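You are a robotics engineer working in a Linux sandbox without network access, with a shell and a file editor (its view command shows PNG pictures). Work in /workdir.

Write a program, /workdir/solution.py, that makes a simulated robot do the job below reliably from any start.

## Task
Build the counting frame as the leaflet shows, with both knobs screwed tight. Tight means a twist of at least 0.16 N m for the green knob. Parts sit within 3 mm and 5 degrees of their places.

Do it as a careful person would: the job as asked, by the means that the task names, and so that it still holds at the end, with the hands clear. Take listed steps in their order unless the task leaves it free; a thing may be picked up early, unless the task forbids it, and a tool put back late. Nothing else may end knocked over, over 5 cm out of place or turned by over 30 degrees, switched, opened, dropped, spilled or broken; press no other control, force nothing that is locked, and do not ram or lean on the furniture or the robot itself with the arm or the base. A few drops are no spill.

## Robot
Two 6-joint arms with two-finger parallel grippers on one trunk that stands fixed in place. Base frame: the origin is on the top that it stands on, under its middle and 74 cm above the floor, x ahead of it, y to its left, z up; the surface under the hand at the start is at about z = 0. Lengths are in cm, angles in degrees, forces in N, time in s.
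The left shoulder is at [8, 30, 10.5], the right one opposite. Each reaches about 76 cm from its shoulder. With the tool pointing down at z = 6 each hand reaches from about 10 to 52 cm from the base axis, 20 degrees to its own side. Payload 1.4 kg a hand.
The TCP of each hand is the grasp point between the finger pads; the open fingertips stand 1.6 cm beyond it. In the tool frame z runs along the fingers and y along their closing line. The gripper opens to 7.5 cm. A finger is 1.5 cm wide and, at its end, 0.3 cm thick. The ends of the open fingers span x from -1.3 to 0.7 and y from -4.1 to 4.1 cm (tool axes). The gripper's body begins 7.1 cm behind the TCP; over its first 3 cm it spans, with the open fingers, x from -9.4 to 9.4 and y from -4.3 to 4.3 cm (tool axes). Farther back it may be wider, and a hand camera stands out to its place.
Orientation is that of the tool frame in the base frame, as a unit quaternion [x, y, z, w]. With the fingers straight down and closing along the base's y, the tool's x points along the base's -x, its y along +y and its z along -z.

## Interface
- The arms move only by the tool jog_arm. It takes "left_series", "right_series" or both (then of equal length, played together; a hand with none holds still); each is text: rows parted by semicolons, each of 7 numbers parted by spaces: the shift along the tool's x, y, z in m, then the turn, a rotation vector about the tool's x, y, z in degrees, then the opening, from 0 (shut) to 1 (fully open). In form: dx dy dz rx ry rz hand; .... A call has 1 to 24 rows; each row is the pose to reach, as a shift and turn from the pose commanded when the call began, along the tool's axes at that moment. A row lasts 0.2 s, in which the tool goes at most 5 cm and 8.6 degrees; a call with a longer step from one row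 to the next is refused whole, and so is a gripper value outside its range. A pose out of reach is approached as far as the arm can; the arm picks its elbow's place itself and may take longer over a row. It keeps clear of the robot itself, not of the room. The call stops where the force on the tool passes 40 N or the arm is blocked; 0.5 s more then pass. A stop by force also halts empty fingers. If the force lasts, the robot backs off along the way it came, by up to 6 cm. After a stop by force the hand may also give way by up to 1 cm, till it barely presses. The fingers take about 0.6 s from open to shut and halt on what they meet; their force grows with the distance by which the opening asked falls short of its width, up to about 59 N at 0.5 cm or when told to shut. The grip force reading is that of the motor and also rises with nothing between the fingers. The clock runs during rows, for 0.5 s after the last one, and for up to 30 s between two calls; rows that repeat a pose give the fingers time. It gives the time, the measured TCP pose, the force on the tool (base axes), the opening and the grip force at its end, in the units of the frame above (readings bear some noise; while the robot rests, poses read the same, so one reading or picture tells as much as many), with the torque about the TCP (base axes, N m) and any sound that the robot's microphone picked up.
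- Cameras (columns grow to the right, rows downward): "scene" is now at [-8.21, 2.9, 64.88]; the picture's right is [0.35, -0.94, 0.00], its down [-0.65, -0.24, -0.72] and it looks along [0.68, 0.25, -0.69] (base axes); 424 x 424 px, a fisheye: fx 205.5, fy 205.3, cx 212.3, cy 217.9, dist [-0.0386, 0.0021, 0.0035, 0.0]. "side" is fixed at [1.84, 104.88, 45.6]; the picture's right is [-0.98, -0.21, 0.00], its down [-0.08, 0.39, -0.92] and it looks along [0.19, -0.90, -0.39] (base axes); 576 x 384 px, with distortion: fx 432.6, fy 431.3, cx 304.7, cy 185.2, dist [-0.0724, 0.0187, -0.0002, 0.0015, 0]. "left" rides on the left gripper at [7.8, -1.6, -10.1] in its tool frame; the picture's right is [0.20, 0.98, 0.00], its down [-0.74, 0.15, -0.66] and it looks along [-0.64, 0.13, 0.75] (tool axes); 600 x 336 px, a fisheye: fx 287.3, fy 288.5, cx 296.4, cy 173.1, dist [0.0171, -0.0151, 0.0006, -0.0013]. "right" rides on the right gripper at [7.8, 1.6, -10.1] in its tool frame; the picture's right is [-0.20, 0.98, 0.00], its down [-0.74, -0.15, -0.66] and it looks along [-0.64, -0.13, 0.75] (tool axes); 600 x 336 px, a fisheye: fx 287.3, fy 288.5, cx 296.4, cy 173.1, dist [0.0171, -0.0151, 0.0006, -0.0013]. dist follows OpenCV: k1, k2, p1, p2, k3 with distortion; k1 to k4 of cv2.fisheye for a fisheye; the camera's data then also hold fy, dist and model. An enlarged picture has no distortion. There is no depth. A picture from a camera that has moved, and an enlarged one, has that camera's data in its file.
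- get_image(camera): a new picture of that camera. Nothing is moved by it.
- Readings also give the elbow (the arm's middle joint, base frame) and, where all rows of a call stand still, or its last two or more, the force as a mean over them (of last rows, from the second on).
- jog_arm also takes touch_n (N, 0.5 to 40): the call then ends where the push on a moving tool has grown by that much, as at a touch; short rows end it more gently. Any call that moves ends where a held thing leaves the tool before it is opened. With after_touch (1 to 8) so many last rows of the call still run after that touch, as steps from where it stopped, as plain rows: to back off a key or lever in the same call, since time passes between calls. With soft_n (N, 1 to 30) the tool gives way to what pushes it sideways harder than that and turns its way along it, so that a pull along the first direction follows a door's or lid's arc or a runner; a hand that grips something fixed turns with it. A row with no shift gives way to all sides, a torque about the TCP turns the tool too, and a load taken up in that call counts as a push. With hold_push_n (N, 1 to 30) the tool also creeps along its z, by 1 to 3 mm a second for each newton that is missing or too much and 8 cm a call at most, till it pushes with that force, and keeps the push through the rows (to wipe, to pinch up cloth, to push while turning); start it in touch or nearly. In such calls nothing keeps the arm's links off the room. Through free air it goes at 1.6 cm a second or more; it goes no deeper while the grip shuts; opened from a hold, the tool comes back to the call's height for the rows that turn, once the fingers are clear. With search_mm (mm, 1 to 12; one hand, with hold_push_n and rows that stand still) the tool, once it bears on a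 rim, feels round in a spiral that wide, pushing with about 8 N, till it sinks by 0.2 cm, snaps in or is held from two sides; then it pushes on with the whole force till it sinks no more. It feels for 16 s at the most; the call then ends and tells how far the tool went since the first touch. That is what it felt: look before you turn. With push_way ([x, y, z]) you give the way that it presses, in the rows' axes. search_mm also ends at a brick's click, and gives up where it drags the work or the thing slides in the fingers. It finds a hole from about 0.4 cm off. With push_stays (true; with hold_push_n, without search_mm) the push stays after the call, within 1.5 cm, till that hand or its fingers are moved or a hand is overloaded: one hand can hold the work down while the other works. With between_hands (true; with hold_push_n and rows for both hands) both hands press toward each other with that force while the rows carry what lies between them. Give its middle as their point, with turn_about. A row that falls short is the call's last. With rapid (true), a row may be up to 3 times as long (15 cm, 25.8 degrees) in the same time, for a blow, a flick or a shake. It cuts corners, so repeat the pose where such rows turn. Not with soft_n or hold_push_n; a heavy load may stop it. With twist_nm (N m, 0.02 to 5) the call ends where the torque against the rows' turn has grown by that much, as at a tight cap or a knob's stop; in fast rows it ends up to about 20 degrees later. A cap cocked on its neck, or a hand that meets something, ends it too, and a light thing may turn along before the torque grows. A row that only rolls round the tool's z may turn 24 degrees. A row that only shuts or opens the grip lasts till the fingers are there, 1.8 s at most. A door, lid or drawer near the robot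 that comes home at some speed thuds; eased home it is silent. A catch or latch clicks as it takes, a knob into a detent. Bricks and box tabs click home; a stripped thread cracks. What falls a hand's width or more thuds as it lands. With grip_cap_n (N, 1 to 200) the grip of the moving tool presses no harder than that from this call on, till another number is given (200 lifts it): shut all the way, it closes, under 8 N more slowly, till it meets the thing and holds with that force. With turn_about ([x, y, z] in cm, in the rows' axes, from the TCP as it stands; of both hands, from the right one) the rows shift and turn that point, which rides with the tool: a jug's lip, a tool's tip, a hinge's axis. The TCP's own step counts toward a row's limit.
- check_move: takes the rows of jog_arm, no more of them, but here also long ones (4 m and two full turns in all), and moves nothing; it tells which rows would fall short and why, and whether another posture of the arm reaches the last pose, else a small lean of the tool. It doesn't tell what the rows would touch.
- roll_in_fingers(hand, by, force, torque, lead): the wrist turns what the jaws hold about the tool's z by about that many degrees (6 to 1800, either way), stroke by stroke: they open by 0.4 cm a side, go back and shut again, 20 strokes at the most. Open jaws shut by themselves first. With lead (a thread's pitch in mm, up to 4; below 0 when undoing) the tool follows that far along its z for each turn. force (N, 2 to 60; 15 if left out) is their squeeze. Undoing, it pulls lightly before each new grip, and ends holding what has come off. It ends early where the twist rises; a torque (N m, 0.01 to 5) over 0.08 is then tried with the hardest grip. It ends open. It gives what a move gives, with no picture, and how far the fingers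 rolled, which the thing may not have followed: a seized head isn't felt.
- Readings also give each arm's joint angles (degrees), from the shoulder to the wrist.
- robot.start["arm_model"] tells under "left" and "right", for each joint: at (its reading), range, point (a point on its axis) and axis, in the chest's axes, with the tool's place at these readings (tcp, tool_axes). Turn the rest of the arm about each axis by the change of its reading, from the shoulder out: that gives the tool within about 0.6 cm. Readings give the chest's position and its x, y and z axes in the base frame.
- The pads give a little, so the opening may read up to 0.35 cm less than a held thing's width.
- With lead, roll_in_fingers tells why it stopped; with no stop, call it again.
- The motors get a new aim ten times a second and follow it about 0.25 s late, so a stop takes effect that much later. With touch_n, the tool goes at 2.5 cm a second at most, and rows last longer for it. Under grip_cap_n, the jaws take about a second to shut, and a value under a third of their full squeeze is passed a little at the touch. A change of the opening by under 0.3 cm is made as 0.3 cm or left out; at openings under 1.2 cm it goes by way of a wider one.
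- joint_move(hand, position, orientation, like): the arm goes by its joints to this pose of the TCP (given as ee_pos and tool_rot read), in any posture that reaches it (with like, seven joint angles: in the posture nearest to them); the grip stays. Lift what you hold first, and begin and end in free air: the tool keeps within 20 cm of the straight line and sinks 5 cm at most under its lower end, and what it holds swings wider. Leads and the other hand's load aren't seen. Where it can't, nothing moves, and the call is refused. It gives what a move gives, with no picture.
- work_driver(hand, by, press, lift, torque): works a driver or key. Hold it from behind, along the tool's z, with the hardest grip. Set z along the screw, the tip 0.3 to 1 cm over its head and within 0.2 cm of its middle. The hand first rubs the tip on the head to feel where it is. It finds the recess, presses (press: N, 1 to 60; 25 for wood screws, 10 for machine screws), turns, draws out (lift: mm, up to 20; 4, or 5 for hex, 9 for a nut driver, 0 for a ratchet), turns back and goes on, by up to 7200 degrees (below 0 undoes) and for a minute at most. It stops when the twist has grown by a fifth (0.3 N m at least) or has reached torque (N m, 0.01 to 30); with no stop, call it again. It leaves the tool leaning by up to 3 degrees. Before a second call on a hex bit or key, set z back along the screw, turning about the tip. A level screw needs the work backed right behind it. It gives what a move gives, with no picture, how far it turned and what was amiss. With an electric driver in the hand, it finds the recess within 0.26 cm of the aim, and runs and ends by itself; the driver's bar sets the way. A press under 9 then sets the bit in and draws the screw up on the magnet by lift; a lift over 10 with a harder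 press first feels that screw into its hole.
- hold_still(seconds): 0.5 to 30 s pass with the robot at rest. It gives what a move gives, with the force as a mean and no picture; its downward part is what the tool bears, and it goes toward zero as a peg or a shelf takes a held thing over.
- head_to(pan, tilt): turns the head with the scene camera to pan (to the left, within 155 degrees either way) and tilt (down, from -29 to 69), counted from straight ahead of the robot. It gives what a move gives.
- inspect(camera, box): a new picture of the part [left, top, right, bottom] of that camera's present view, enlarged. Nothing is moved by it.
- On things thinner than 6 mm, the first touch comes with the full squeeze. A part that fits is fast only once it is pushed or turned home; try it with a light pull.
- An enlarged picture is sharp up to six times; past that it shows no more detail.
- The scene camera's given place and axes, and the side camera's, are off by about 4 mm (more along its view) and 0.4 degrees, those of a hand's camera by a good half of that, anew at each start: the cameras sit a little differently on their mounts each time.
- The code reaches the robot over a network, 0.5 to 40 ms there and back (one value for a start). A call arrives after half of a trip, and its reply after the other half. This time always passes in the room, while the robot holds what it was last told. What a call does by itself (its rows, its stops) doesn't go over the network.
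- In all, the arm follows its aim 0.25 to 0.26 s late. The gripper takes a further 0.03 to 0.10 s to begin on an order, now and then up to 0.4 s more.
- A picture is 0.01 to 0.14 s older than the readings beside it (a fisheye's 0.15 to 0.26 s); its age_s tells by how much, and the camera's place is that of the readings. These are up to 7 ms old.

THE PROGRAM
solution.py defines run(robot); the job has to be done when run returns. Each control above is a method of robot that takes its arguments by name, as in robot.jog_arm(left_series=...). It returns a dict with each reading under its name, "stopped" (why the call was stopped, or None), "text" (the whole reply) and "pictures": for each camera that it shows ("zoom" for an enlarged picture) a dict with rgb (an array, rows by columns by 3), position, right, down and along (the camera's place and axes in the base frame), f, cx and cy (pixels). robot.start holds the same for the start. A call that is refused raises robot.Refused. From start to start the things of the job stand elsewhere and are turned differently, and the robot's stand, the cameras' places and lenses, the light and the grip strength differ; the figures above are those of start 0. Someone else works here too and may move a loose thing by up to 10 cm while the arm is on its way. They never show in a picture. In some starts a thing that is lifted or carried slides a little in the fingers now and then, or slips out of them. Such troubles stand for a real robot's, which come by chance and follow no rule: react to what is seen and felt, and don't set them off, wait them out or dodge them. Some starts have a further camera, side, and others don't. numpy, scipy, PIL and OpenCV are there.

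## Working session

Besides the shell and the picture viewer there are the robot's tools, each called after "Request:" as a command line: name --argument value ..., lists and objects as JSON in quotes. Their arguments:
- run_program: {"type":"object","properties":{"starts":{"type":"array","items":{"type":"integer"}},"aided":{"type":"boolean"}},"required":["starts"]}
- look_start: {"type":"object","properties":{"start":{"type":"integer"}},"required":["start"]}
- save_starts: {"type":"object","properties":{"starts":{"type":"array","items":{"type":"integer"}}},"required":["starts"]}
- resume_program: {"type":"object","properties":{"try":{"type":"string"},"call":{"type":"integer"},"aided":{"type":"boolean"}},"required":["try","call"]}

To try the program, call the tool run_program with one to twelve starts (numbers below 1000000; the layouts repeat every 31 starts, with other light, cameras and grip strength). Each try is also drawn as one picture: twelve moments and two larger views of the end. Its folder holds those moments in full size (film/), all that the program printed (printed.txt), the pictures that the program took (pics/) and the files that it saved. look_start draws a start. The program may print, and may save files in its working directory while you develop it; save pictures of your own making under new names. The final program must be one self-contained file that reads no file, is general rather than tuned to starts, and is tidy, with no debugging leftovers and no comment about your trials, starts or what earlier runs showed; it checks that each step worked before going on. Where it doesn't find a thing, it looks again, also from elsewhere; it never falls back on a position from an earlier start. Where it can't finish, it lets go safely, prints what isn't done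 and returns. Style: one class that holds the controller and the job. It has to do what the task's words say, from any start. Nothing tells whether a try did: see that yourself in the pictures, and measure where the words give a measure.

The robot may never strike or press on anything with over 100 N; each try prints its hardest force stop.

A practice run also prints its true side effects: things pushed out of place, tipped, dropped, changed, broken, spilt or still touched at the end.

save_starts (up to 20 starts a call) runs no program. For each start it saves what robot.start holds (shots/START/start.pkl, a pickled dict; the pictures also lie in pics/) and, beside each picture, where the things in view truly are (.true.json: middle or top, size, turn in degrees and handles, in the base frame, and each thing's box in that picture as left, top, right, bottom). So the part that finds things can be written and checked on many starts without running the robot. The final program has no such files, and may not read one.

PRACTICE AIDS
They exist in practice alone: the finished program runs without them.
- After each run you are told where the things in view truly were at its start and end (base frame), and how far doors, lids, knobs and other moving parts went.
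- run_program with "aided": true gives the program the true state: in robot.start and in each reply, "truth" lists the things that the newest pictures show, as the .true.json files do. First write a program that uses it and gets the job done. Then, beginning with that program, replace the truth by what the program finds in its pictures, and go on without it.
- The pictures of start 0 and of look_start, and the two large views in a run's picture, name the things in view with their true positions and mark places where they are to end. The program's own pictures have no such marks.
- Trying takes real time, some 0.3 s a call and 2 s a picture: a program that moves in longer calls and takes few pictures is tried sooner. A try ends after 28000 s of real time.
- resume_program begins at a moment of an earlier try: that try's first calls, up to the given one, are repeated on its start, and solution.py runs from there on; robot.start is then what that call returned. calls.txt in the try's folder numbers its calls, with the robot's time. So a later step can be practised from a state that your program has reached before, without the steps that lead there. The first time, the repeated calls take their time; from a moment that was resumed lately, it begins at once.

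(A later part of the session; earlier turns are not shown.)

Request:
run_program --starts '[97,128,63,75,88,105,90,79,36,45,68,41]' --aided true

```text
start 97: the program ran to its end; ended at 1887 s after 1104 calls; force stops 0; side effects: none; picture: runs/043_start97/film.png
truly, at the start (base frame, cm): counting frame base middle [22.4, 23.7, 9.3], turned -68.0 degrees; wooden rod middle [27.9, -3.4, 8.5], turned -91.0 degrees; wooden rod middle [27.8, -7.9, 8.5], turned -91.0 degrees; wooden rod middle [27.8, -12.4, 8.5], turned -91.0 degrees; red wooden bead middle [35.0, 53.8, 1.8], turned -112.0 degrees; red wooden bead middle [26.6, 50.3, 1.8], turned -112.0 degrees; yellow wooden bead middle [31.5, 62.2, 1.8], turned -112.0 degrees; yellow wooden bead middle [38.4, 45.5, 1.8], turned -112.0 degrees; yellow wooden bead middle [37.4, 59.7, 1.8], turned -112.0 degrees; blue wooden bead middle [29.0, 56.3, 1.8], turned -112.0 degrees; blue wooden bead middle [32.5, 47.9, 1.8], turned -112.0 degrees; blue wooden bead middle [43.3, 57.3, 1.8], turned -112.0 degrees; blue wooden bead middle [40.9, 51.4, 1.8], turned -112.0 degrees; top rail middle [37.2, 24.8, 0.9], turned -89.0 degrees; green knob middle [47.0, -4.5, 1.2], turned -169.0 degrees; green knob middle [18.0, 6.2, 1.2], turned -38.0 degrees
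truly, at the end (base frame, cm): counting frame base middle [21.7, 29.1, 9.3], turned -91.0 degrees; wooden rod middle [21.7, 29.1, 8.7], turned -34.0 degrees; wooden rod middle [21.8, 34.1, 8.7], turned -14.0 degrees; wooden rod middle [21.6, 24.1, 8.7], turned -46.0 degrees; red wooden bead middle [21.7, 34.1, 6.7], turned -154.0 degrees; red wooden bead middle [21.8, 34.0, 4.1], turned -153.0 degrees; yellow wooden bead middle [21.7, 29.0, 6.7], turned 179.0 degrees; yellow wooden bead middle [21.8, 29.0, 4.1], turned -167.0 degrees; yellow wooden bead middle [21.7, 29.0, 9.3], turned -167.0 degrees; blue wooden bead middle [21.6, 24.1, 4.1], turned 139.0 degrees; blue wooden bead middle [21.7, 24.1, 6.7], turned 162.0 degrees; blue wooden bead middle [21.7, 24.1, 11.9], turned 163.0 degrees; blue wooden bead middle [21.7, 24.1, 9.3], turned 148.0 degrees; top rail middle [21.8, 29.1, 16.7], turned -91.0 degrees; green knob middle [21.9, 38.9, 18.7], turned -126.0 degrees; green knob middle [21.5, 19.3, 18.7], turned -38.0 degrees
NOTE shift base left [4. 0.] -15  [22.4, 23.7, 9.3] yaw -68.0 tilt 0  >  [24.7, 24.9, 9.3] yaw -81.0 tilt 0 | est-true [ 0.21 -0.01  0.  ] lean 0.0 [shift_base: call 34 t=79.6 @34]
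Setback: the left hand has no room to turn the knob 2. [tighten(-9.8,) @588]
NOTE shift rail right [2. 4.] -15  [20.0, 25.6, 9.3] yaw -74.0 tilt 0  >  [21.1, 28.4, 9.3] yaw -88.0 tilt 0 | est-true [0.1  0.19 0.  ] lean 0.0 [shift_base: call 772 t=1263.1 @772]
NOTE shift rail right [2. 2.] 0  [21.1, 28.4, 9.3] yaw -88.0 tilt 0  >  [22.1, 29.1, 9.3] yaw -88.0 tilt 0 | est-true [ 0.01 -0.12  0.  ] lean 0.0 [shift_base: call 807 t=1349.0 @807]
The counting frame is built. [tighten(9.8,) @929]
real time 2380 calls 1104 t 1885.0 [tighten(9.8,) @929]

start 128: the program ran to its end; ended at 1776 s after 1030 calls; force stops 0; side effects: none; picture: runs/043_start128/film.png
truly, at the start (base frame, cm): counting frame base middle [22.4, 23.7, 9.3], turned -68.0 degrees; wooden rod middle [27.9, -3.4, 8.5], turned -91.0 degrees; wooden rod middle [27.8, -7.9, 8.5], turned -91.0 degrees; wooden rod middle [27.8, -12.4, 8.5], turned -91.0 degrees; red wooden bead middle [35.0, 53.8, 1.8], turned -112.0 degrees; red wooden bead middle [26.6, 50.3, 1.8], turned -112.0 degrees; yellow wooden bead middle [31.5, 62.2, 1.8], turned -112.0 degrees; yellow wooden bead middle [38.4, 45.5, 1.8], turned -112.0 degrees; yellow wooden bead middle [37.4, 59.7, 1.8], turned -112.0 degrees; blue wooden bead middle [29.0, 56.3, 1.8], turned -112.0 degrees; blue wooden bead middle [32.5, 47.9, 1.8], turned -112.0 degrees; blue wooden bead middle [43.3, 57.3, 1.8], turned -112.0 degrees; blue wooden bead middle [40.9, 51.4, 1.8], turned -112.0 degrees; top rail middle [37.2, 24.8, 0.9], turned -89.0 degrees; green knob middle [47.0, -4.5, 1.2], turned -169.0 degrees; green knob middle [18.0, 6.2, 1.2], turned -38.0 degrees
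truly, at the end (base frame, cm): counting frame base middle [21.6, 24.9, 9.3], turned -87.0 degrees; wooden rod middle [21.6, 24.9, 8.7], turned -30.0 degrees; wooden rod middle [21.3, 29.9, 8.7], turned -8.0 degrees; wooden rod middle [21.9, 19.9, 8.7], turned -50.0 degrees; red wooden bead middle [21.2, 29.9, 6.7], turned -148.0 degrees; red wooden bead middle [21.3, 29.8, 4.1], turned -149.0 degrees; yellow wooden bead middle [21.5, 24.9, 6.7], turned -162.0 degrees; yellow wooden bead middle [21.6, 24.9, 4.1], turned -163.0 degrees; yellow wooden bead middle [21.5, 24.9, 9.3], turned -162.0 degrees; blue wooden bead middle [21.9, 19.9, 4.1], turned 151.0 degrees; blue wooden bead middle [21.9, 19.9, 6.7], turned 166.0 degrees; blue wooden bead middle [21.9, 19.9, 9.3], turned 156.0 degrees; blue wooden bead middle [21.9, 19.9, 11.9], turned 170.0 degrees; top rail middle [21.6, 24.9, 16.7], turned -87.0 degrees; green knob middle [21.1, 34.7, 18.7], turned -127.0 degrees; green knob middle [22.2, 15.1, 18.7], turned -27.0 degrees
NOTE shift base left [ 4. -2.] -15  [22.4, 23.7, 9.3] yaw -68.0 tilt 0  >  [24.9, 24.8, 9.3] yaw -82.0 tilt 0 | est-true [-0.38 -0.79 -0.  ] lean 0.0 [shift_base: call 37 t=79.1 @37]
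Setback: the right hand cannot reach [25.7 19.2 22. ]. [fit_rail('rail', 0.0, 15.8) @454]
Setback: the right hand cannot reach [25.7 19.2 22. ]. [fit_rail('rail', 0.0, 15.8) @484]
The counting frame is built. [tighten(9.8,) @866]
real time 2278 calls 1030 t 1774.1 [tighten(9.8,) @866]

start 63: the program ran to its end; ended at 2021 s after 1088 calls; force stops 0; side effects: none; picture: runs/043_start63/film.png
truly, at the start (base frame, cm): counting frame base middle [17.5, 23.6, 9.3], turned -86.0 degrees; wooden rod middle [31.4, 0.6, 8.5], turned -74.0 degrees; wooden rod middle [32.7, -3.7, 8.5], turned -74.0 degrees; wooden rod middle [33.9, -8.0, 8.5], turned -74.0 degrees; red wooden bead middle [30.5, 50.5, 1.8], turned -85.0 degrees; red wooden bead middle [24.7, 43.5, 1.8], turned -85.0 degrees; yellow wooden bead middle [23.6, 56.3, 1.8], turned -85.0 degrees; yellow wooden bead middle [37.5, 44.7, 1.8], turned -85.0 degrees; yellow wooden bead middle [29.9, 56.9, 1.8], turned -85.0 degrees; blue wooden bead middle [24.2, 49.9, 1.8], turned -85.0 degrees; blue wooden bead middle [31.1, 44.1, 1.8], turned -85.0 degrees; blue wooden bead middle [36.3, 57.5, 1.8], turned -85.0 degrees; blue wooden bead middle [36.9, 51.1, 1.8], turned -85.0 degrees; top rail middle [28.5, 23.9, 0.9], turned 89.0 degrees; green knob middle [52.2, -11.1, 1.2], turned 126.0 degrees; green knob middle [36.6, 9.9, 1.2], turned -61.0 degrees
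truly, at the end (base frame, cm): counting frame base middle [18.5, 12.2, 9.3], turned -91.0 degrees; wooden rod middle [18.4, 12.2, 8.7], turned -89.0 degrees; wooden rod middle [18.3, 7.2, 8.7], turned -32.0 degrees; wooden rod middle [18.6, 17.2, 8.7], turned -31.0 degrees; red wooden bead middle [18.6, 17.2, 6.7], turned 164.0 degrees; red wooden bead middle [18.5, 17.3, 4.1], turned 149.0 degrees; yellow wooden bead middle [18.5, 12.2, 6.7], turned 135.0 degrees; yellow wooden bead middle [18.5, 12.2, 4.1], turned -167.0 degrees; yellow wooden bead middle [18.5, 12.2, 9.3], turned 164.0 degrees; blue wooden bead middle [18.3, 7.2, 4.1], turned 164.0 degrees; blue wooden bead middle [18.3, 7.2, 6.7], turned 179.0 degrees; blue wooden bead middle [18.3, 7.2, 11.9], turned 164.0 degrees; blue wooden bead middle [18.3, 7.3, 9.3], turned 164.0 degrees; top rail middle [18.4, 12.3, 16.7], turned 89.0 degrees; green knob middle [18.7, 22.0, 18.7], turned 155.0 degrees; green knob middle [18.3, 2.4, 18.7], turned -99.0 degrees
NOTE shift base right [  0. -12.] 0  [17.5, 23.6, 9.3] yaw -86.0 tilt 0  >  [17.7, 12.4, 9.3] yaw -85.0 tilt 0 | est-true [ 0.25  0.37 -0.  ] lean 0.0 [shift_base: call 48 t=124.9 @48]
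The counting frame is built. [tighten(9.8,) @935]
real time 2420 calls 1088 t 2017.0 [tighten(9.8,) @935]

start 75: the program ran to its end; ended at 1314 s after 798 calls; force stops 0; side effects: none; picture: runs/043_start75/film.png
truly, at the start (base frame, cm): counting frame base middle [15.1, -8.0, 9.3], turned -146.0 degrees; wooden rod middle [31.9, -36.1, 8.5], turned -90.0 degrees; wooden rod middle [31.9, -40.6, 8.5], turned -90.0 degrees; wooden rod middle [31.9, -45.1, 8.5], turned -90.0 degrees; red wooden bead middle [28.0, 13.6, 1.8], turned -93.0 degrees; red wooden bead middle [21.3, 7.5, 1.8], turned -93.0 degrees; yellow wooden bead middle [22.0, 20.3, 1.8], turned -93.0 degrees; yellow wooden bead middle [34.1, 6.9, 1.8], turned -93.0 degrees; yellow wooden bead middle [28.4, 20.0, 1.8], turned -93.0 degrees; blue wooden bead middle [21.6, 13.9, 1.8], turned -93.0 degrees; blue wooden bead middle [27.7, 7.2, 1.8], turned -93.0 degrees; blue wooden bead middle [34.7, 19.7, 1.8], turned -93.0 degrees; blue wooden bead middle [34.4, 13.3, 1.8], turned -93.0 degrees; top rail middle [39.6, -12.4, 0.9], turned 71.0 degrees; green knob middle [13.5, -37.5, 1.2], turned 124.0 degrees; green knob middle [43.3, -36.8, 1.2], turned 162.0 degrees
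truly, at the end (base frame, cm): counting frame base middle [15.1, -8.1, 9.3], turned -147.0 degrees; wooden rod middle [10.9, -10.8, 8.7], turned -23.0 degrees; wooden rod middle [15.1, -8.1, 8.7], turned -11.0 degrees; wooden rod middle [19.3, -5.4, 8.7], turned -12.0 degrees; red wooden bead middle [19.3, -5.4, 6.7], turned -93.0 degrees; red wooden bead middle [19.2, -5.4, 4.1], turned -91.0 degrees; yellow wooden bead middle [15.1, -8.1, 4.1], turned -113.0 degrees; yellow wooden bead middle [15.1, -8.1, 9.3], turned -48.0 degrees; yellow wooden bead middle [15.1, -8.1, 6.7], turned -88.0 degrees; blue wooden bead middle [10.9, -10.8, 4.1], turned -100.0 degrees; blue wooden bead middle [10.9, -10.8, 9.3], turned -153.0 degrees; blue wooden bead middle [10.9, -10.8, 11.9], turned 179.0 degrees; blue wooden bead middle [10.9, -10.8, 6.7], turned -91.0 degrees; top rail middle [15.1, -8.1, 16.7], turned 34.0 degrees; green knob middle [-0.7, -6.0, 1.4], turned -156.0 degrees; green knob middle [23.3, -2.7, 19.3], turned 176.0 degrees
Setback: the rod 3 is not seen in its place. [fit_rod('rod', 5.0, 0.7) @115]
  [478] !! stopped in row 6 (right hand): the held thing left the tool; the commanded pose is now the measured one ['stopped in row 6 (right hand): the held thing left th [fit_rail('rail', 0.0, 15.8) @464]
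Setback: the rail has slipped out of the right hand. [fit_rail('rail', 0.0, 15.8) @464]
NOTE tries 3 [start_knob('knob', 9.8, 19.3) @562]
Setback: the knob 1 is not seen in its place. [start_knob('knob', 9.8, 19.3) @562]
Setback: no clear way for the right hand. [start_knob('knob', 9.8, 19.3) @762]
Setback: no clear way for the right hand. [start_knob('knob', 9.8, 19.3) @771]
Setback: no clear way for the right hand. [start_knob('knob', 9.8, 19.3) @780]
Setback: no clear way for the right hand. [start_knob('knob', 9.8, 19.3) @789]
Setback: no clear way for the right hand. [start_knob('knob', 9.8, 19.3) @798]
Not done: a knob, tightening a knob, tightening a knob. [start_knob('knob', 9.8, 19.3) @798]
real time 1468 calls 798 t 1250.2 [start_knob('knob', 9.8, 19.3) @798]

start 88: the program ran to its end; ended at 1636 s after 929 calls; force stops 0; side effects: none; picture: runs/043_start88/film.png
truly, at the start (base frame, cm): counting frame base middle [23.8, 10.8, 9.3], turned 133.0 degrees; wooden rod middle [37.8, -6.8, 8.5], turned -104.0 degrees; wooden rod middle [36.7, -11.2, 8.5], turned -104.0 degrees; wooden rod middle [35.6, -15.6, 8.5], turned -104.0 degrees; red wooden bead middle [26.3, 44.3, 1.8], turned -84.0 degrees; red wooden bead middle [20.7, 37.2, 1.8], turned -84.0 degrees; yellow wooden bead middle [19.3, 49.9, 1.8], turned -84.0 degrees; yellow wooden bead middle [33.4, 38.6, 1.8], turned -84.0 degrees; yellow wooden bead middle [25.6, 50.6, 1.8], turned -84.0 degrees; blue wooden bead middle [20.0, 43.6, 1.8], turned -84.0 degrees; blue wooden bead middle [27.0, 37.9, 1.8], turned -84.0 degrees; blue wooden bead middle [32.0, 51.3, 1.8], turned -84.0 degrees; blue wooden bead middle [32.7, 45.0, 1.8], turned -84.0 degrees; top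 rail middle [42.5, 14.9, 0.9], turned 112.0 degrees; green knob middle [36.1, -23.7, 1.2], turned -41.0 degrees; green knob middle [9.6, -15.7, 1.2], turned -108.0 degrees
truly, at the end (base frame, cm): counting frame base middle [28.1, 11.5, 9.3], turned 125.0 degrees; wooden rod middle [25.3, 15.6, 8.7], turned -114.0 degrees; wooden rod middle [28.1, 11.5, 8.7], turned -100.0 degrees; wooden rod middle [30.9, 7.4, 8.7], turned -100.0 degrees; red wooden bead middle [30.9, 7.5, 4.1], turned 178.0 degrees; red wooden bead middle [30.9, 7.5, 6.7], turned 137.0 degrees; yellow wooden bead middle [28.0, 11.6, 6.7], turned 148.0 degrees; yellow wooden bead middle [28.0, 11.6, 9.3], turned -154.0 degrees; yellow wooden bead middle [28.1, 11.6, 4.1], turned -167.0 degrees; blue wooden bead middle [25.2, 15.6, 11.9], turned 149.0 degrees; blue wooden bead middle [25.2, 15.6, 9.3], turned 178.0 degrees; blue wooden bead middle [25.3, 15.7, 6.7], turned 178.0 degrees; blue wooden bead middle [25.3, 15.6, 4.1], turned -165.0 degrees; top rail middle [28.1, 11.5, 16.7], turned 125.0 degrees; green knob middle [22.5, 19.6, 18.7], turned 25.0 degrees; green knob middle [33.7, 3.5, 18.7], turned -47.0 degrees
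NOTE forced 3 True [tighten(-9.8,) @617]
NOTE shift rail left [6. 0.] 0  [24.8, 11.2, 9.3] yaw 129.0 tilt 0  >  [29.7, 11.8, 9.3] yaw 128.0 tilt 0 | est-true [ 0.76 -0.45  0.  ] lean 0.0 [shift_base: call 749 t=1285.5 @749]
The counting frame is built. [tighten(9.8,) @771]
real time 1983 calls 929 t 1633.4 [tighten(9.8,) @771]

start 105: the program ran to its end; ended at 1502 s after 832 calls; force stops 0; side effects: none; picture: runs/043_start105/film.png
truly, at the start (base frame, cm): counting frame base middle [20.5, 13.1, 9.3], turned -43.0 degrees; wooden rod middle [25.0, -14.0, 8.5], turned -61.0 degrees; wooden rod middle [27.2, -17.9, 8.5], turned -61.0 degrees; wooden rod middle [29.4, -21.8, 8.5], turned -61.0 degrees; red wooden bead middle [26.4, 41.0, 1.8], turned -83.0 degrees; red wooden bead middle [20.8, 33.9, 1.8], turned -83.0 degrees; yellow wooden bead middle [19.3, 46.6, 1.8], turned -83.0 degrees; yellow wooden bead middle [33.5, 35.4, 1.8], turned -83.0 degrees; yellow wooden bead middle [25.6, 47.3, 1.8], turned -83.0 degrees; blue wooden bead middle [20.0, 40.2, 1.8], turned -83.0 degrees; blue wooden bead middle [27.1, 34.6, 1.8], turned -83.0 degrees; blue wooden bead middle [32.0, 48.1, 1.8], turned -83.0 degrees; blue wooden bead middle [32.7, 41.7, 1.8], turned -83.0 degrees; top rail middle [40.3, 15.0, 0.9], turned -82.0 degrees; green knob middle [18.4, -2.6, 1.2], turned -173.0 degrees; green knob middle [17.5, -13.2, 1.2], turned 173.0 degrees
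truly, at the end (base frame, cm): counting frame base middle [21.2, 13.0, 9.3], turned -43.0 degrees; wooden rod middle [24.8, 9.6, 8.7], turned -55.0 degrees; wooden rod middle [21.2, 13.1, 8.7], turned -9.0 degrees; wooden rod middle [17.5, 16.5, 8.7], turned -14.0 degrees; red wooden bead middle [17.5, 16.5, 4.1], turned -174.0 degrees; red wooden bead middle [17.6, 16.4, 6.7], turned -69.0 degrees; yellow wooden bead middle [21.2, 13.1, 9.3], turned 156.0 degrees; yellow wooden bead middle [21.1, 13.0, 4.1], turned -144.0 degrees; yellow wooden bead middle [21.2, 13.1, 6.7], turned -158.0 degrees; blue wooden bead middle [24.9, 9.5, 11.9], turned 148.0 degrees; blue wooden bead middle [24.8, 9.6, 4.1], turned -157.0 degrees; blue wooden bead middle [24.9, 9.5, 9.3], turned -155.0 degrees; blue wooden bead middle [24.9, 9.5, 6.7], turned -151.0 degrees; top rail middle [21.2, 13.0, 16.7], turned -43.0 degrees; green knob middle [14.0, 19.8, 19.3], turned 169.0 degrees; green knob middle [28.3, 6.3, 19.3], turned 136.0 degrees
NOTE forced 0 True [start_knob('knob', 9.8, 19.3) @596]
  [644] !! stopped in row 8 (left hand): the held thing left the tool; the commanded pose is now the measured one ['stopped in row 8 (left hand): the held thing left the  [shift_base: call 635 t=1043.5 @635]
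Setback: the left hand was stopped. [shift_base: call 635 t=1043.5 @635]
Setback: the right hand does not get to [14.2 19.8 19.5]. [tighten(-9.8,) @657]
Setback: the right hand does not get to [14.2 19.9 19.5]. [tighten(-9.8,) @694]
Setback: the right hand does not get to [14.1 19.9 19.5]. [tighten(-9.8,) @730]
Setback: the right hand does not get to [14.1 19.9 19.5]. [tighten(-9.8,) @767]
Setback: the right hand does not get to [14.1 19.9 19.5]. [tighten(-9.8,) @804]
Not done: tightening a knob, tightening a knob. [tighten(-9.8,) @804]
real time 1411 calls 832 t 1501.6 [tighten(-9.8,) @804]

start 90: the program ran to its end; ended at 1663 s after 966 calls; force stops 0; side effects: none; picture: runs/043_start90/film.png
truly, at the start (base frame, cm): counting frame base middle [14.3, 13.8, 9.3], turned 6.0 degrees; wooden rod middle [43.5, 8.6, 8.5], turned -106.0 degrees; wooden rod middle [42.3, 4.3, 8.5], turned -106.0 degrees; wooden rod middle [41.1, -0.1, 8.5], turned -106.0 degrees; red wooden bead middle [29.8, 52.9, 1.8], turned -106.0 degrees; red wooden bead middle [21.9, 48.4, 1.8], turned -106.0 degrees; yellow wooden bead middle [25.3, 60.8, 1.8], turned -106.0 degrees; yellow wooden bead middle [34.2, 45.0, 1.8], turned -106.0 degrees; yellow wooden bead middle [31.5, 59.0, 1.8], turned -106.0 degrees; blue wooden bead middle [23.6, 54.6, 1.8], turned -106.0 degrees; blue wooden bead middle [28.1, 46.7, 1.8], turned -106.0 degrees; blue wooden bead middle [37.7, 57.3, 1.8], turned -106.0 degrees; top rail middle [33.3, 33.4, 0.9], turned -180.0 degrees; green knob middle [34.6, 16.3, 1.2], turned -16.0 degrees; green knob middle [46.0, 23.5, 1.2], turned 43.0 degrees; wooden bead tray middle [29.8, 52.9, 0.6], turned -106.0 degrees
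truly, at the end (base frame, cm): counting frame base middle [16.7, 17.7, 9.3], turned 13.0 degrees; wooden rod middle [16.6, 17.7, 8.7], turned -155.0 degrees; wooden rod middle [11.8, 16.6, 8.7], turned 178.0 degrees; wooden rod middle [21.5, 18.7, 8.7], turned -122.0 degrees; red wooden bead middle [11.7, 16.6, 6.7], turned 129.0 degrees; red wooden bead middle [11.7, 16.6, 4.1], turned 111.0 degrees; yellow wooden bead middle [16.6, 17.6, 4.1], turned 125.0 degrees; yellow wooden bead middle [16.6, 17.6, 9.3], turned 172.0 degrees; yellow wooden bead middle [16.6, 17.6, 6.7], turned 136.0 degrees; blue wooden bead middle [21.4, 18.8, 4.1], turned 165.0 degrees; blue wooden bead middle [21.5, 18.7, 6.7], turned 172.0 degrees; blue wooden bead middle [21.5, 18.7, 11.9], turned 173.0 degrees; blue wooden bead middle [21.5, 18.7, 9.3], turned 177.0 degrees; top rail middle [16.6, 17.6, 16.7], turned 13.0 degrees; green knob middle [26.2, 19.8, 18.7], turned -6.0 degrees; green knob middle [7.1, 15.5, 18.7], turned -46.0 degrees
truly, parts that move: teal kit box right front ear turns from 90 (shut) to 0 (open) degrees: -0 at the start, -0 to -0 on the way, -0 at the end
NOTE shift base right [2. 0.] 15  [14.3, 13.8, 9.3] yaw 6.0 tilt 0  >  [16.0, 11.5, 9.3] yaw 22.0 tilt 0 | est-true [-0.58  0.21  0.  ] lean 0.0 [shift_base: call 37 t=80.1 @37]
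NOTE forced 3 True [tighten(-9.8,) @616]
NOTE shift rail right [4. 4.] 0  [15.0, 12.4, 9.3] yaw 28.0 tilt 0  >  [18.4, 15.2, 9.3] yaw 29.0 tilt 0 | est-true [0.48 0.73 0.  ] lean 0.0 [shift_base: call 759 t=1279.7 @759]
The counting frame is built. [tighten(9.8,) @788]
real time 2122 calls 966 t 1660.2 [tighten(9.8,) @788]

start 79: the program ran to its end; ended at 1655 s after 978 calls; force stops 0; side effects: none; picture: runs/043_start79/film.png
truly, at the start (base frame, cm): counting frame base middle [10.0, -13.4, 9.3], turned 180.0 degrees; wooden rod middle [38.9, -22.5, 8.5], turned -111.0 degrees; wooden rod middle [37.3, -26.7, 8.5], turned -111.0 degrees; wooden rod middle [35.6, -30.9, 8.5], turned -111.0 degrees; red wooden bead middle [35.2, 35.4, 1.8], turned -113.0 degrees; red wooden bead middle [26.8, 32.0, 1.8], turned -113.0 degrees; yellow wooden bead middle [31.8, 43.8, 1.8], turned -113.0 degrees; yellow wooden bead middle [38.5, 27.0, 1.8], turned -113.0 degrees; yellow wooden bead middle [37.7, 41.3, 1.8], turned -113.0 degrees; blue wooden bead middle [29.3, 37.9, 1.8], turned -113.0 degrees; blue wooden bead middle [32.6, 29.5, 1.8], turned -113.0 degrees; blue wooden bead middle [43.6, 38.7, 1.8], turned -113.0 degrees; blue wooden bead middle [41.0, 32.8, 1.8], turned -113.0 degrees; top rail middle [28.2, -5.2, 0.9], turned -83.0 degrees; green knob middle [40.0, 7.4, 1.2], turned -59.0 degrees; green knob middle [18.0, -26.9, 1.2], turned -146.0 degrees
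truly, at the end (base frame, cm): counting frame base middle [20.0, -15.8, 9.3], turned 133.0 degrees; wooden rod middle [16.6, -12.2, 8.7], turned -68.0 degrees; wooden rod middle [23.4, -19.5, 8.7], turned -53.0 degrees; wooden rod middle [20.0, -15.8, 8.7], turned -61.0 degrees; red wooden bead middle [23.3, -19.5, 6.7], turned -175.0 degrees; red wooden bead middle [23.3, -19.5, 4.1], turned 140.0 degrees; yellow wooden bead middle [20.0, -15.8, 6.7], turned 137.0 degrees; yellow wooden bead middle [20.0, -15.8, 9.3], turned 173.0 degrees; yellow wooden bead middle [20.0, -15.8, 4.1], turned 175.0 degrees; blue wooden bead middle [16.6, -12.2, 6.7], turned 141.0 degrees; blue wooden bead middle [16.6, -12.2, 4.1], turned 174.0 degrees; blue wooden bead middle [16.6, -12.3, 11.9], turned 156.0 degrees; blue wooden bead middle [16.6, -12.2, 9.3], turned 156.0 degrees; top rail middle [20.0, -15.8, 16.7], turned -47.0 degrees; green knob middle [26.7, -23.0, 18.7], turned -76.0 degrees; green knob middle [13.3, -8.7, 18.7], turned -50.0 degrees
NOTE shift base right [6. 0.] 315  [10.0, -13.4, 9.3] yaw 180.0 tilt 0  >  [16.5, -12.2, 9.3] yaw 134.0 tilt 0 | est-true [-0.25 -0.48  0.  ] lean 0.0 [shift_base: call 39 t=85.6 @39]
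NOTE forced 0 True [start_knob('knob', 9.8, 19.3) @584]
  [641] !! None ["left hand out of reach, approached as far as the arm can: row 1 (row 1: the arm can't take that pose from this posture; short by 0.0 cm and 3.0 degrees) [shift_base: call 627 t=965.3 @627]
NOTE shift rail left [ 4. -4.] 0  [16.4, -12.3, 9.3] yaw 134.0 tilt 0  >  [20.1, -15.5, 9.3] yaw 134.0 tilt 0 | est-true [ 0.31 -0.25  0.  ] lean 0.0 [shift_base: call 627 t=965.3 @627]
The counting frame is built. [tighten(9.8,) @808]
real time 2140 calls 978 t 1652.4 [tighten(9.8,) @808]

start 36: the program ran to its end; ended at 1541 s after 916 calls; force stops 0; side effects: none; picture: runs/043_start36/film.png
truly, at the start (base frame, cm): counting frame base middle [14.8, -9.9, 9.3], turned -68.0 degrees; wooden rod middle [32.4, -28.1, 8.5], turned -120.0 degrees; wooden rod middle [30.2, -32.4, 8.5], turned -120.0 degrees; wooden rod middle [27.9, -35.9, 8.5], turned -120.0 degrees; red wooden bead middle [33.9, 24.5, 1.8], turned -54.0 degrees; red wooden bead middle [32.5, 15.5, 1.8], turned -54.0 degrees; yellow wooden bead middle [24.9, 25.9, 1.8], turned -54.0 degrees; yellow wooden bead middle [42.8, 23.1, 1.8], turned -54.0 degrees; yellow wooden bead middle [30.1, 29.7, 1.8], turned -54.0 degrees; blue wooden bead middle [28.7, 20.7, 1.8], turned -54.0 degrees; blue wooden bead middle [37.6, 19.3, 1.8], turned -54.0 degrees; blue wooden bead middle [35.3, 33.4, 1.8], turned -54.0 degrees; blue wooden bead middle [39.1, 28.2, 1.8], turned -54.0 degrees; top rail middle [38.1, -10.5, 0.9], turned 82.0 degrees; green knob middle [35.7, -47.1, 1.2], turned -128.0 degrees; green knob middle [18.7, -40.9, 1.2], turned 157.0 degrees
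truly, at the end (base frame, cm): counting frame base middle [16.7, -6.1, 9.3], turned -75.0 degrees; wooden rod middle [16.7, -6.1, 8.7], turned -61.0 degrees; wooden rod middle [18.0, -10.9, 8.7], turned -41.0 degrees; wooden rod middle [15.4, -1.3, 8.7], turned 1.0 degrees; red wooden bead middle [15.4, -1.3, 6.7], turned -120.0 degrees; red wooden bead middle [15.5, -1.3, 4.1], turned -120.0 degrees; yellow wooden bead middle [16.7, -6.1, 9.3], turned -77.0 degrees; yellow wooden bead middle [16.8, -6.1, 6.7], turned -119.0 degrees; yellow wooden bead middle [16.8, -6.2, 4.1], turned -153.0 degrees; blue wooden bead middle [18.0, -10.9, 6.7], turned -137.0 degrees; blue wooden bead middle [18.0, -10.9, 4.1], turned -120.0 degrees; blue wooden bead middle [18.0, -10.9, 9.3], turned -118.0 degrees; blue wooden bead middle [18.0, -10.9, 11.9], turned -139.0 degrees; top rail middle [16.8, -6.1, 16.7], turned 105.0 degrees; green knob middle [14.2, 3.3, 18.7], turned -21.0 degrees; green knob middle [19.3, -15.6, 18.7], turned 161.0 degrees
NOTE forced 3 True [tighten(-9.8,) @590]
NOTE shift rail right [4. 4.] 0  [13.8, -10.0, 9.3] yaw -73.0 tilt 0  >  [17.1, -5.9, 9.3] yaw -72.0 tilt 0 | est-true [0.58 0.75 0.  ] lean 0.0 [shift_base: call 737 t=1197.8 @737]
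The counting frame is built. [tighten(9.8,) @763]
real time 1989 calls 916 t 1537.4 [tighten(9.8,) @763]

start 45: the program ran to its end; ended at 252 s after 163 calls; force stops 0; side effects: none; picture: runs/043_start45/film.png
truly, at the start (base frame, cm): counting frame base middle [21.8, 18.7, 9.3], turned -178.0 degrees; wooden rod middle [30.5, -13.4, 8.5], turned -99.0 degrees; wooden rod middle [29.8, -17.9, 8.5], turned -99.0 degrees; wooden rod middle [29.0, -21.9, 8.5], turned -100.0 degrees; red wooden bead middle [25.3, 43.7, 1.8], turned -81.0 degrees; red wooden bead middle [20.0, 36.3, 1.8], turned -81.0 degrees; yellow wooden bead middle [18.0, 49.0, 1.8], turned -81.0 degrees; yellow wooden bead middle [32.7, 38.4, 1.8], turned -81.0 degrees; yellow wooden bead middle [24.3, 50.0, 1.8], turned -81.0 degrees; blue wooden bead middle [19.0, 42.6, 1.8], turned -81.0 degrees; blue wooden bead middle [26.3, 37.3, 1.8], turned -81.0 degrees; blue wooden bead middle [30.6, 51.0, 1.8], turned -81.0 degrees; blue wooden bead middle [31.7, 44.7, 1.8], turned -81.0 degrees; top rail middle [41.3, 11.9, 0.9], turned 73.0 degrees; green knob middle [10.9, 4.7, 1.2], turned -120.0 degrees; green knob middle [30.7, 9.5, 1.2], turned -166.0 degrees
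truly, at the end (base frame, cm): counting frame base middle [21.8, 18.7, 9.3], turned -178.0 degrees; wooden rod middle [26.8, 18.9, 8.7], turned -67.0 degrees; wooden rod middle [29.9, -17.8, 8.5], turned -99.0 degrees; wooden rod middle [28.8, -21.9, 8.5], turned -106.0 degrees; red wooden bead middle [25.3, 43.7, 1.8], turned -81.0 degrees; red wooden bead middle [20.0, 36.3, 1.8], turned -81.0 degrees; yellow wooden bead middle [18.0, 49.0, 1.8], turned -81.0 degrees; yellow wooden bead middle [32.7, 38.4, 1.8], turned -81.0 degrees; yellow wooden bead middle [24.3, 50.0, 1.8], turned -81.0 degrees; blue wooden bead middle [19.0, 42.6, 1.8], turned -81.0 degrees; blue wooden bead middle [26.3, 37.3, 1.8], turned -81.0 degrees; blue wooden bead middle [30.6, 51.0, 1.8], turned -81.0 degrees; blue wooden bead middle [31.7, 44.7, 1.8], turned -81.0 degrees; top rail middle [41.3, 11.9, 0.9], turned 73.0 degrees; green knob middle [10.9, 4.7, 1.2], turned -120.0 degrees; green knob middle [30.7, 9.5, 1.2], turned -166.0 degrees
Setback: the right hand cannot reach [21.5 18.  16.3]. [fit_rod('rod', 0.0, 0.7) @84]
Setback: the right hand cannot reach [21.5 18.  16.3]. [fit_rod('rod', 0.0, 0.7) @118]
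Setback: the right hand cannot reach [21.5 18.  16.3]. [fit_rod('rod', 0.0, 0.7) @126]
Setback: the right hand cannot reach [21.5 18.  16.3]. [fit_rod('rod', 0.0, 0.7) @134]
Setback: the right hand cannot reach [21.5 17.9 16.3]. [fit_rod('rod', 0.0, 0.7) @142]
Setback: the right hand cannot reach [21.5 17.9 16.3]. [fit_rod('rod', 0.0, 0.7) @150]
Not done: a rod, a rod, a red bead, a red bead, a yellow bead, a yellow bead, a yellow bead, a blue bead, a blue bead, a blue bead, a blue bead, a rail, a knob, a knob, t [fit_rod('rod', 0.0, 0.7) @150]
real time 394 calls 163 t 252.2 [fit_rod('rod', 0.0, 0.7) @150]

start 68: the program ran to its end; ended at 1582 s after 916 calls; force stops 0; side effects: none; picture: runs/043_start68/film.png
truly, at the start (base frame, cm): counting frame base middle [22.1, 16.9, 9.3], turned 15.0 degrees; wooden rod middle [35.5, 0.2, 8.5], turned -61.0 degrees; wooden rod middle [37.7, -3.8, 8.5], turned -61.0 degrees; wooden rod middle [39.9, -7.7, 8.5], turned -61.0 degrees; red wooden bead middle [24.6, 50.7, 1.8], turned -74.0 degrees; red wooden bead middle [20.2, 42.7, 1.8], turned -74.0 degrees; yellow wooden bead middle [16.6, 55.0, 1.8], turned -74.0 degrees; yellow wooden bead middle [32.5, 46.3, 1.8], turned -74.0 degrees; yellow wooden bead middle [22.8, 56.8, 1.8], turned -74.0 degrees; blue wooden bead middle [18.4, 48.9, 1.8], turned -74.0 degrees; blue wooden bead middle [26.3, 44.5, 1.8], turned -74.0 degrees; blue wooden bead middle [28.9, 58.6, 1.8], turned -74.0 degrees; blue wooden bead middle [30.7, 52.4, 1.8], turned -74.0 degrees; top rail middle [42.0, 18.7, 0.9], turned 76.0 degrees; green knob middle [16.5, -9.9, 1.2], turned 136.0 degrees; green knob middle [18.4, 1.4, 1.2], turned -112.0 degrees
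truly, at the end (base frame, cm): counting frame base middle [28.4, 20.2, 9.3], turned 15.0 degrees; wooden rod middle [28.4, 20.2, 8.7], turned -76.0 degrees; wooden rod middle [33.2, 21.5, 8.7], turned -30.0 degrees; wooden rod middle [23.6, 18.9, 8.7], turned 1.0 degrees; red wooden bead middle [23.5, 18.8, 4.1], turned 167.0 degrees; red wooden bead middle [23.6, 18.8, 6.7], turned 153.0 degrees; yellow wooden bead middle [28.4, 20.1, 6.7], turned -176.0 degrees; yellow wooden bead middle [28.4, 20.1, 9.3], turned -136.0 degrees; yellow wooden bead middle [28.4, 20.1, 4.1], turned -146.0 degrees; blue wooden bead middle [33.2, 21.4, 11.9], turned -160.0 degrees; blue wooden bead middle [33.2, 21.5, 4.1], turned -134.0 degrees; blue wooden bead middle [33.3, 21.4, 6.7], turned -149.0 degrees; blue wooden bead middle [33.3, 21.4, 9.3], turned -158.0 degrees; top rail middle [28.4, 20.2, 16.7], turned -165.0 degrees; green knob middle [37.9, 22.7, 18.7], turned -149.0 degrees; green knob middle [18.9, 17.6, 18.7], turned -101.0 degrees
Setback: the blue 3 is not where it was. [thread_bead('blue', 5.0, 6.7) @356]
NOTE forced 1 True [start_knob('knob', 9.8, 19.3) @548]
NOTE shift rail left [6. 2.] 0  [22.1, 16.9, 9.3] yaw 15.0 tilt 0  >  [28.3, 19.5, 9.3] yaw 15.0 tilt 0 | est-true [0.59 0.05 0.  ] lean 0.0 [shift_base: call 585 t=917.1 @585]
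The counting frame is built. [tighten(9.8,) @771]
real time 1967 calls 916 t 1578.8 [tighten(9.8,) @771]

start 41: the program ran to its end; ended at 1701 s after 962 calls; force stops 0; side effects: none; picture: runs/043_start41/film.png
truly, at the start (base frame, cm): counting frame base middle [20.1, -5.6, 9.3], turned 62.0 degrees; wooden rod middle [36.0, -33.9, 8.5], turned -119.0 degrees; wooden rod middle [33.8, -37.9, 8.5], turned -119.0 degrees; wooden rod middle [31.7, -41.8, 8.5], turned -119.0 degrees; red wooden bead middle [33.5, 23.4, 1.8], turned -72.0 degrees; red wooden bead middle [29.3, 15.4, 1.8], turned -72.0 degrees; yellow wooden bead middle [25.4, 27.6, 1.8], turned -72.0 degrees; yellow wooden bead middle [41.5, 19.3, 1.8], turned -72.0 degrees; yellow wooden bead middle [31.5, 29.5, 1.8], turned -72.0 degrees; blue wooden bead middle [27.4, 21.5, 1.8], turned -72.0 degrees; blue wooden bead middle [35.4, 17.3, 1.8], turned -72.0 degrees; blue wooden bead middle [37.6, 31.5, 1.8], turned -72.0 degrees; blue wooden bead middle [39.6, 25.4, 1.8], turned -72.0 degrees; top rail middle [41.7, -10.0, 0.9], turned 59.0 degrees; green knob middle [14.1, -28.9, 1.2], turned 76.0 degrees; green knob middle [19.9, -24.7, 1.2], turned 28.0 degrees
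truly, at the end (base frame, cm): counting frame base middle [18.9, -7.2, 9.3], turned 38.0 degrees; wooden rod middle [18.9, -7.2, 8.7], turned -51.0 degrees; wooden rod middle [22.8, -4.1, 8.7], turned -63.0 degrees; wooden rod middle [15.0, -10.3, 8.7], turned -52.0 degrees; red wooden bead middle [15.0, -10.3, 6.7], turned -171.0 degrees; red wooden bead middle [14.9, -10.3, 4.1], turned -78.0 degrees; yellow wooden bead middle [18.9, -7.2, 9.3], turned -111.0 degrees; yellow wooden bead middle [18.9, -7.2, 6.7], turned -172.0 degrees; yellow wooden bead middle [18.9, -7.2, 4.1], turned -172.0 degrees; blue wooden bead middle [22.8, -4.1, 6.7], turned -171.0 degrees; blue wooden bead middle [22.8, -4.1, 4.1], turned -153.0 degrees; blue wooden bead middle [22.8, -4.1, 9.3], turned 173.0 degrees; blue wooden bead middle [22.8, -4.2, 11.9], turned -172.0 degrees; top rail middle [18.9, -7.2, 16.7], turned 38.0 degrees; green knob middle [26.6, -1.1, 18.7], turned -86.0 degrees; green knob middle [11.2, -13.3, 18.7], turned 36.0 degrees
NOTE forced 1 True [start_knob('knob', 9.8, 19.3) @558]
NOTE shift rail right [-4.  4.] 0  [20.2, -5.6, 9.3] yaw 62.0 tilt 0  >  [16.3, -2.8, 9.3] yaw 61.0 tilt 0 | est-true [-0.09  0.41  0.  ] lean 0.0 [shift_base: call 613 t=997.7 @613]
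The counting frame is built. [tighten(9.8,) @806]
real time 2107 calls 962 t 1698.6 [tighten(9.8,) @806]
```

```bash
cd /workdir; sed -n '/== start_knob(.knob., 9.8/,$p' runs/043_start75/log.txt | cut -c1-260 | head -90
```

```text
== start_knob('knob', 9.8, 19.3) real 1063: call 562 t=887.2
APPROACH right knob 1 [ 13.73 -37.88   2.28] tilt 35
  [564] travel right [-0.07  0.01  0.07] rot [ 1.  -0.9  1.4] [-60.  12. 121.  77.  89.   5.] 2.2
  [565] confirm right ('knob 1',) 0.70/27 | 0.71/27 [-0.35 -0.03  0.  ] 
  [566] glide [-0.11  0.09  0.07] rot [ 0.3 -0.2  0.3] F [1.9, -2.5, -0.1]
  [567] confirm right ('knob 1',) 0.62/31 | 0.61/31 [ 0.06 -0.04  0.  ] 
  [568] glide [-0.12  0.07  0.14] rot [0.1 0.3 0.4] F [-1.7, 0.2, 2.1]
  [569] settle x1 0.20 -> 0.06
  [569] at knob 1: true [13.5, -37.5, 1.2] yaw 124.0 tilt 0 | est-true [-0.19 -0.18  0.  ] lean 0.0
  [570] see right f287 knob 1:0.58/35 [-0.02  0.01  0.  ]
  [572] glide [ 0.16 -0.16 -0.02] rot [-0.7 -0.4  0.1] F [-0.8, 0.1, -3.7]
  [573] confirm right ('knob 1',) 0.77/25 | 0.79/26 [ 0.   -0.05  0.03] 
  [573] taken: width 2.65 grip [-0.35 -0.02  1.2 ] knob 1: true [13.5, -37.8, 4.4] yaw 124.0 tilt 1 | est-true [-0.05 -0.05  0.04] lean 0.9
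  [576] travel right [-0.37  0.29  0.19] rot [0.9 0.5 0.1] [66. 42. 75. 82. 64. 42.] 10.3
  [577] confirm right ('knob 1',) 0.61/25 | 0.76/25 [ 0.01  0.08 -0.02] MOVED knob 1
  [581] confirm scene ('knob 1',) 0.80/24 + 0.59/25 | 0.80/24 + 0.74/27 | 0.83/24 + 0.78/26 [-0.03  0.05 -0.06] 
  [582] glide [ 0.01  0.08 -0.03] rot [-0.1  0.3 -0.1] F [-0.2, 2.8, 4.8]
  [584] glide [0.03 0.06 0.04] rot [ 0.1  0.2 -0.2] F [-6.3, -8.0, -0.3]
  [585] see right f287 base:0.46/146 [ 0.02 -0.05  0.  ] knob 1:0.74/30 [-0.1   0.15  0.  ]
APPROACH left knob 1 [12.13  3.92  2.  ] tilt 35
  [588] travel right  [-140.   14.   62.   76.   91.    2.] 4.0
  [590] travel left [-0.65 -0.07 -0.43] rot [ 0.3 -0.4 -0.9] [ 69. -24. 142.  30.  67. -32.] 3.2
  [591] confirm left ('knob 1',) 0.55/30 | 0.61/30 [ 0.07 -0.02  0.01] 
  [592] glide [-1.02 -0.11 -0.31] rot [-0.3  0.3 -1.3] F [1.5, 0.5, 3.6]
  [593] confirm left ('knob 1',) 0.40/34 | 0.49/35 [ 0.08  0.29 -0.  ] MOVED knob 1
  [594] confirm scene ('knob 1',) 0.06/17 + 0.39/34 | 0.12/16 + 0.41/34 | 0.12/16 + 0.45/34 [ 0.02 -0.01 -0.01] 
  [595] glide [-0.9   0.11 -0.38] rot [ 0.2 -0.1 -1.1] F [2.3, 1.1, 6.4]
  [599] settle x4 0.87 -> 0.65
  [600] nod short -0.04 F [0.5, -2.3, -2.4] knob 1: true [11.9, 3.3, 1.2] yaw -149.0 tilt 0 | est-true [ 0.1  -0.1   0.01] lean 0.0
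  [604] settle x4 0.61 -> 0.65
  [608] settle x4 0.65 -> 0.66
  [608] at knob 1: true [11.9, 3.3, 1.2] yaw -149.0 tilt 0 | est-true [ 0.1  -0.1   0.01] lean 0.0
  [609] see left f287 base:0.34/183 [-0.01  0.01 -0.  ] knob 1:0.33/38 [-0.02  0.01  0.  ]
  [611] glide [-0.62  0.15 -0.3 ] rot [-0.1 -0.1 -1.2] F [0.2, -0.2, -4.0]
  [612] confirm left ('knob 1',) 0.54/27 | 0.58/27 [ 0.01 -0.02  0.05] 
  [612] taken: width 2.62 grip [0.03 0.01 0.86] knob 1: true [10.9, 3.5, 4.1] yaw -155.0 tilt 2 | est-true [-0.01 -0.02  0.04] lean 0.2
  [613] travel left [-1.04  0.25 -0.4 ] rot [ 0.1 -0.3 -1.4] [91. 13. 71. 56. 87. -2.] 2.4
  [614] confirm left ('knob 1', 'base') 0.59/27 0.61/22 | 0.61/27 0.62/22 | 0.58/27 0.61/22 [0.11 0.01 0.07] [-0.02 -0.04 -0.  ] 
  [619] settle x4 0.92 -> 1.12
  [625] confirm left ['knob 1'] 0.45/27 + 0.43/99 + 0.00/0 [-0.    0.02 -0.1 ] 
  [630] settle x4 1.17 -> 1.11
  [633] confirm left ['knob 1'] 0.48/27 + 0.41/99 + 0.00/0 [-0.16  0.02  0.05] 
  [638] settle x4 1.21 -> 1.13
  [641] confirm left ['knob 1'] 0.50/27 + 0.42/102 + 0.00/0 [-0.03  0.01 -0.  ] 
  [646] settle x4 1.19 -> 1.19
  [649] confirm left ['knob 1'] 0.48/27 + 0.40/100 + 0.00/0 [ 0.06 -0.02 -0.  ] 
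  [649] poised knob 1: true [5.9, -13.3, 20.1] yaw -140.0 tilt 3 | est-true [-0.    0.04 -0.  ] lean 0.8 | base  est-true [ 0.02 -0.13 -0.  ] lean 0.0
  [650] nod short 1.06 F [-0.2, 4.6, 1.0] knob 1: true [5.9, -13.4, 19.8] yaw -140.0 tilt 3 | est-true [-0.08  0.06 -0.06] lean 0.5
  [651] swing 3 0 None [-101. -149.] M [0.01, -0.14, 0.14] F [-2.7, 8.8, 1.1] z 19.73 true [6.0, -13.0, 19.8] yaw 166.0 tilt 2 | est-true [-0.02  0.09 -0.07] lean 1.3 true [15.1, -8.1, 9.3] yaw -147.0 tilt 0 
  [652] confirm left ('knob 1', 'base') 0.60/29 0.68/8 | 0.61/29 0.63/8 | 0.61/29 0.67/8 [ 0.04 -0.03  0.15] [-0.01  0.04  0.  ] 
  [656] confirm scene ('knob 1', 'base') 0.25/6 0.55/206 + 0.61/29 0.80/8 | 0.46/7 0.55/206 + 0.67/27 0.71/9 | 0.42/8 0.55/206 + 0.63/26 0.68/8 | 0.26/6 0.55/206 + 0.61/29 0.79/8 | 0.25/6 0.55/206 + 0.61/29 0.81/8 [ 0.02 -0.15  0.07] [-0.05  0.03  0.  ] 
  [658] glide [-1.02  0.22 -0.28] rot [ 0.1 -0.3 -1.1] F [2.2, 6.2, -5.4]
  [659] confirm left ('knob 1', 'base') 0.50/27 0.71/29 | 0.50/27 0.71/29 | 0.50/27 0.74/28 [ 0.01 -0.03  0.07] [-0.05 -0.01  0.  ] 
  [664] settle x4 1.23 -> 1.15
  [670] confirm left ['knob 1'] 0.50/27 + 0.45/99 + 0.00/0 [-0.07  0.01 -0.09] 
  [675] settle x4 1.18 -> 1.17
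  [678] confirm left ['knob 1'] 0.49/27 + 0.42/100 + 0.00/0 [-0.06  0.02  0.03] 
  [683] settle x4 1.08 -> 1.10
  [686] confirm left ['knob 1'] 0.52/27 + 0.43/100 + 0.00/0 [ 0.06  0.   -0.01] 
  [691] settle x4 1.09 -> 1.10
  [694] confirm left ['knob 1'] 0.55/27 + 0.43/100 + 0.00/0 [-0.04  0.02 -0.02] 
  [694] poised knob 1: true [5.9, -13.2, 19.9] yaw -141.0 tilt 4 | est-true [ 0.02 -0.04  0.08] lean 0.7 | base  est-true [ 0.05 -0.15 -0.  ] lean 0.0
  [695] nod short 1.25 F [0.2, 8.4, -1.5] knob 1: true [5.9, -13.3, 19.8] yaw -141.0 tilt 3 | est-true [-0.04  0.02 -0.09] lean 0.5
  [696] swing 3 0 None [-101. -149.] M [0.0, -0.09, 0.1] F [-3.0, 7.4, 1.0] z 19.74 true [6.0, -13.0, 19.8] yaw 166.0 tilt 2 | est-true [ 0.01  0.05 -0.06] lean 1.5 true [15.1, -8.1, 9.3] yaw -147.0 tilt 0 
  [697] confirm left ('knob 1', 'base') 0.62/29 0.66/8 | 0.63/29 0.66/8 | 0.62/29 0.64/8 [ 0.06 -0.02  0.13] [-0.01  0.05  0.  ] 
  [701] confirm scene ('knob 1', 'base') 0.29/7 0.55/207 + 0.62/29 0.68/8 | 0.47/7 0.55/207 + 0.71/26 0.67/8 | 0.43/8 0.55/207 + 0.70/26 0.68/8 | 0.30/7 0.55/207 + 0.62/29 0.68/8 | 0.30/7 0.55/207 + 0.62/29 0.68/8 [-0.05 -0.15  0.04] [-0.07  0.03 -0.  ] MOVED 
  [703] glide [-1.14  0.32 -0.42] rot [ 0.3 -0.3 -1.1] F [1.7, 7.0, -5.6]
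  [704] confirm left ('knob 1', 'base') 0.49/27 0.77/29 | 0.53/27 0.77/29 | 0.49/27 0.77/29 [-0.03 -0.04  0.08] [-0.04  0.04  0.  ] 
  [709] settle x4 1.22 -> 1.12
  [712] confirm left ['knob 1'] 0.55/27 + 0.39/98 + 0.00/0 [-0.15  0.1  -0.04] 
  [717] settle x4 1.27 -> 1.20
  [720] confirm left ['knob 1'] 0.53/27 + 0.42/100 + 0.00/0 [-0.02  0.04  0.  ] 
  [725] settle x4 1.21 -> 1.11
  [728] confirm left ['knob 1'] 0.52/27 + 0.39/100 + 0.00/0 [-0.02  0.05  0.01] 
  [733] settle x4 1.15 -> 1.13
  [736] confirm left ['knob 1'] 0.59/27 + 0.40/100 + 0.00/0 [ 0.02  0.02 -0.01] 
  [736] poised knob 1: true [5.9, -12.8, 20.3] yaw -141.0 tilt 5 | est-true [-0.07 -0.09  0.04] lean 1.1 | base  est-true [-0.01 -0.12 -0.  ] lean 0.0
  [737] nod short 1.04 F [-1.2, 6.2, -1.2] knob 1: true [5.9, -13.0, 19.7] yaw -141.0 tilt 4 | est-true [-0.08 -0.04 -0.04] lean 0.4
  [738] swing 3 0 None [-101. -149.] M [-0.02, -0.08, 0.09] F [-3.3, 8.0, -2.6] z 18.68 true [5.4, -12.9, 18.7] yaw 165.0 tilt 0 | est-true [ 0.    0.04 -0.02] lean 3.8 true [15.1, -8.1, 9.3] yaw -147.0 tilt 0 
  [739] confirm left ('knob 1', 'base') 0.61/26 0.50/8 | 0.64/25 0.46/9 | 0.61/26 0.54/7 [ 0.01 -0.01  0.09] [-0.01  0.01 -0.  ] 
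  [740] confirm scene ('knob 1', 'base') 0.65/5 0.55/206 + 0.71/22 0.51/10 | 0.71/5 0.55/206 + 0.72/22 0.43/11 | 0.76/5 0.55/206 + 0.72/22 0.42/11 | 0.66/5 0.55/206 + 0.70/21 0.49/10 | 0.67/5 0.55/206 + 0.70/21 0.49/10 [-0.05 -0.08  0.05] [0.01 0.01 0.  ] 
NOTE tries 3
  [742] !! None ['heard: thud']
  [744] glide [-0.93  0.2  -0.25] rot [-0.1 -0.4 -1.3] F [-1.3, -1.1, -3.2]
  [745] see left f287 base:0.30/17 [ 0.   -0.02  0.  ] knob 1:0.00/24 [ 0.03 -0.06  0.  ]
  [745] shows left knob 1 [ 0. 24.]
  [746] see scene f779 base:0.49/140 [-0.02  0.01  0.  ] rail:0.14/23
  [746] shows scene knob 1 [0 0]
Setback: the knob 1 is not seen in its place.
  [747] glide [-1.05  0.27 -0.24] rot [-0.4 -0.4 -1.2] F [-1.2, -0.7, -3.2]
```

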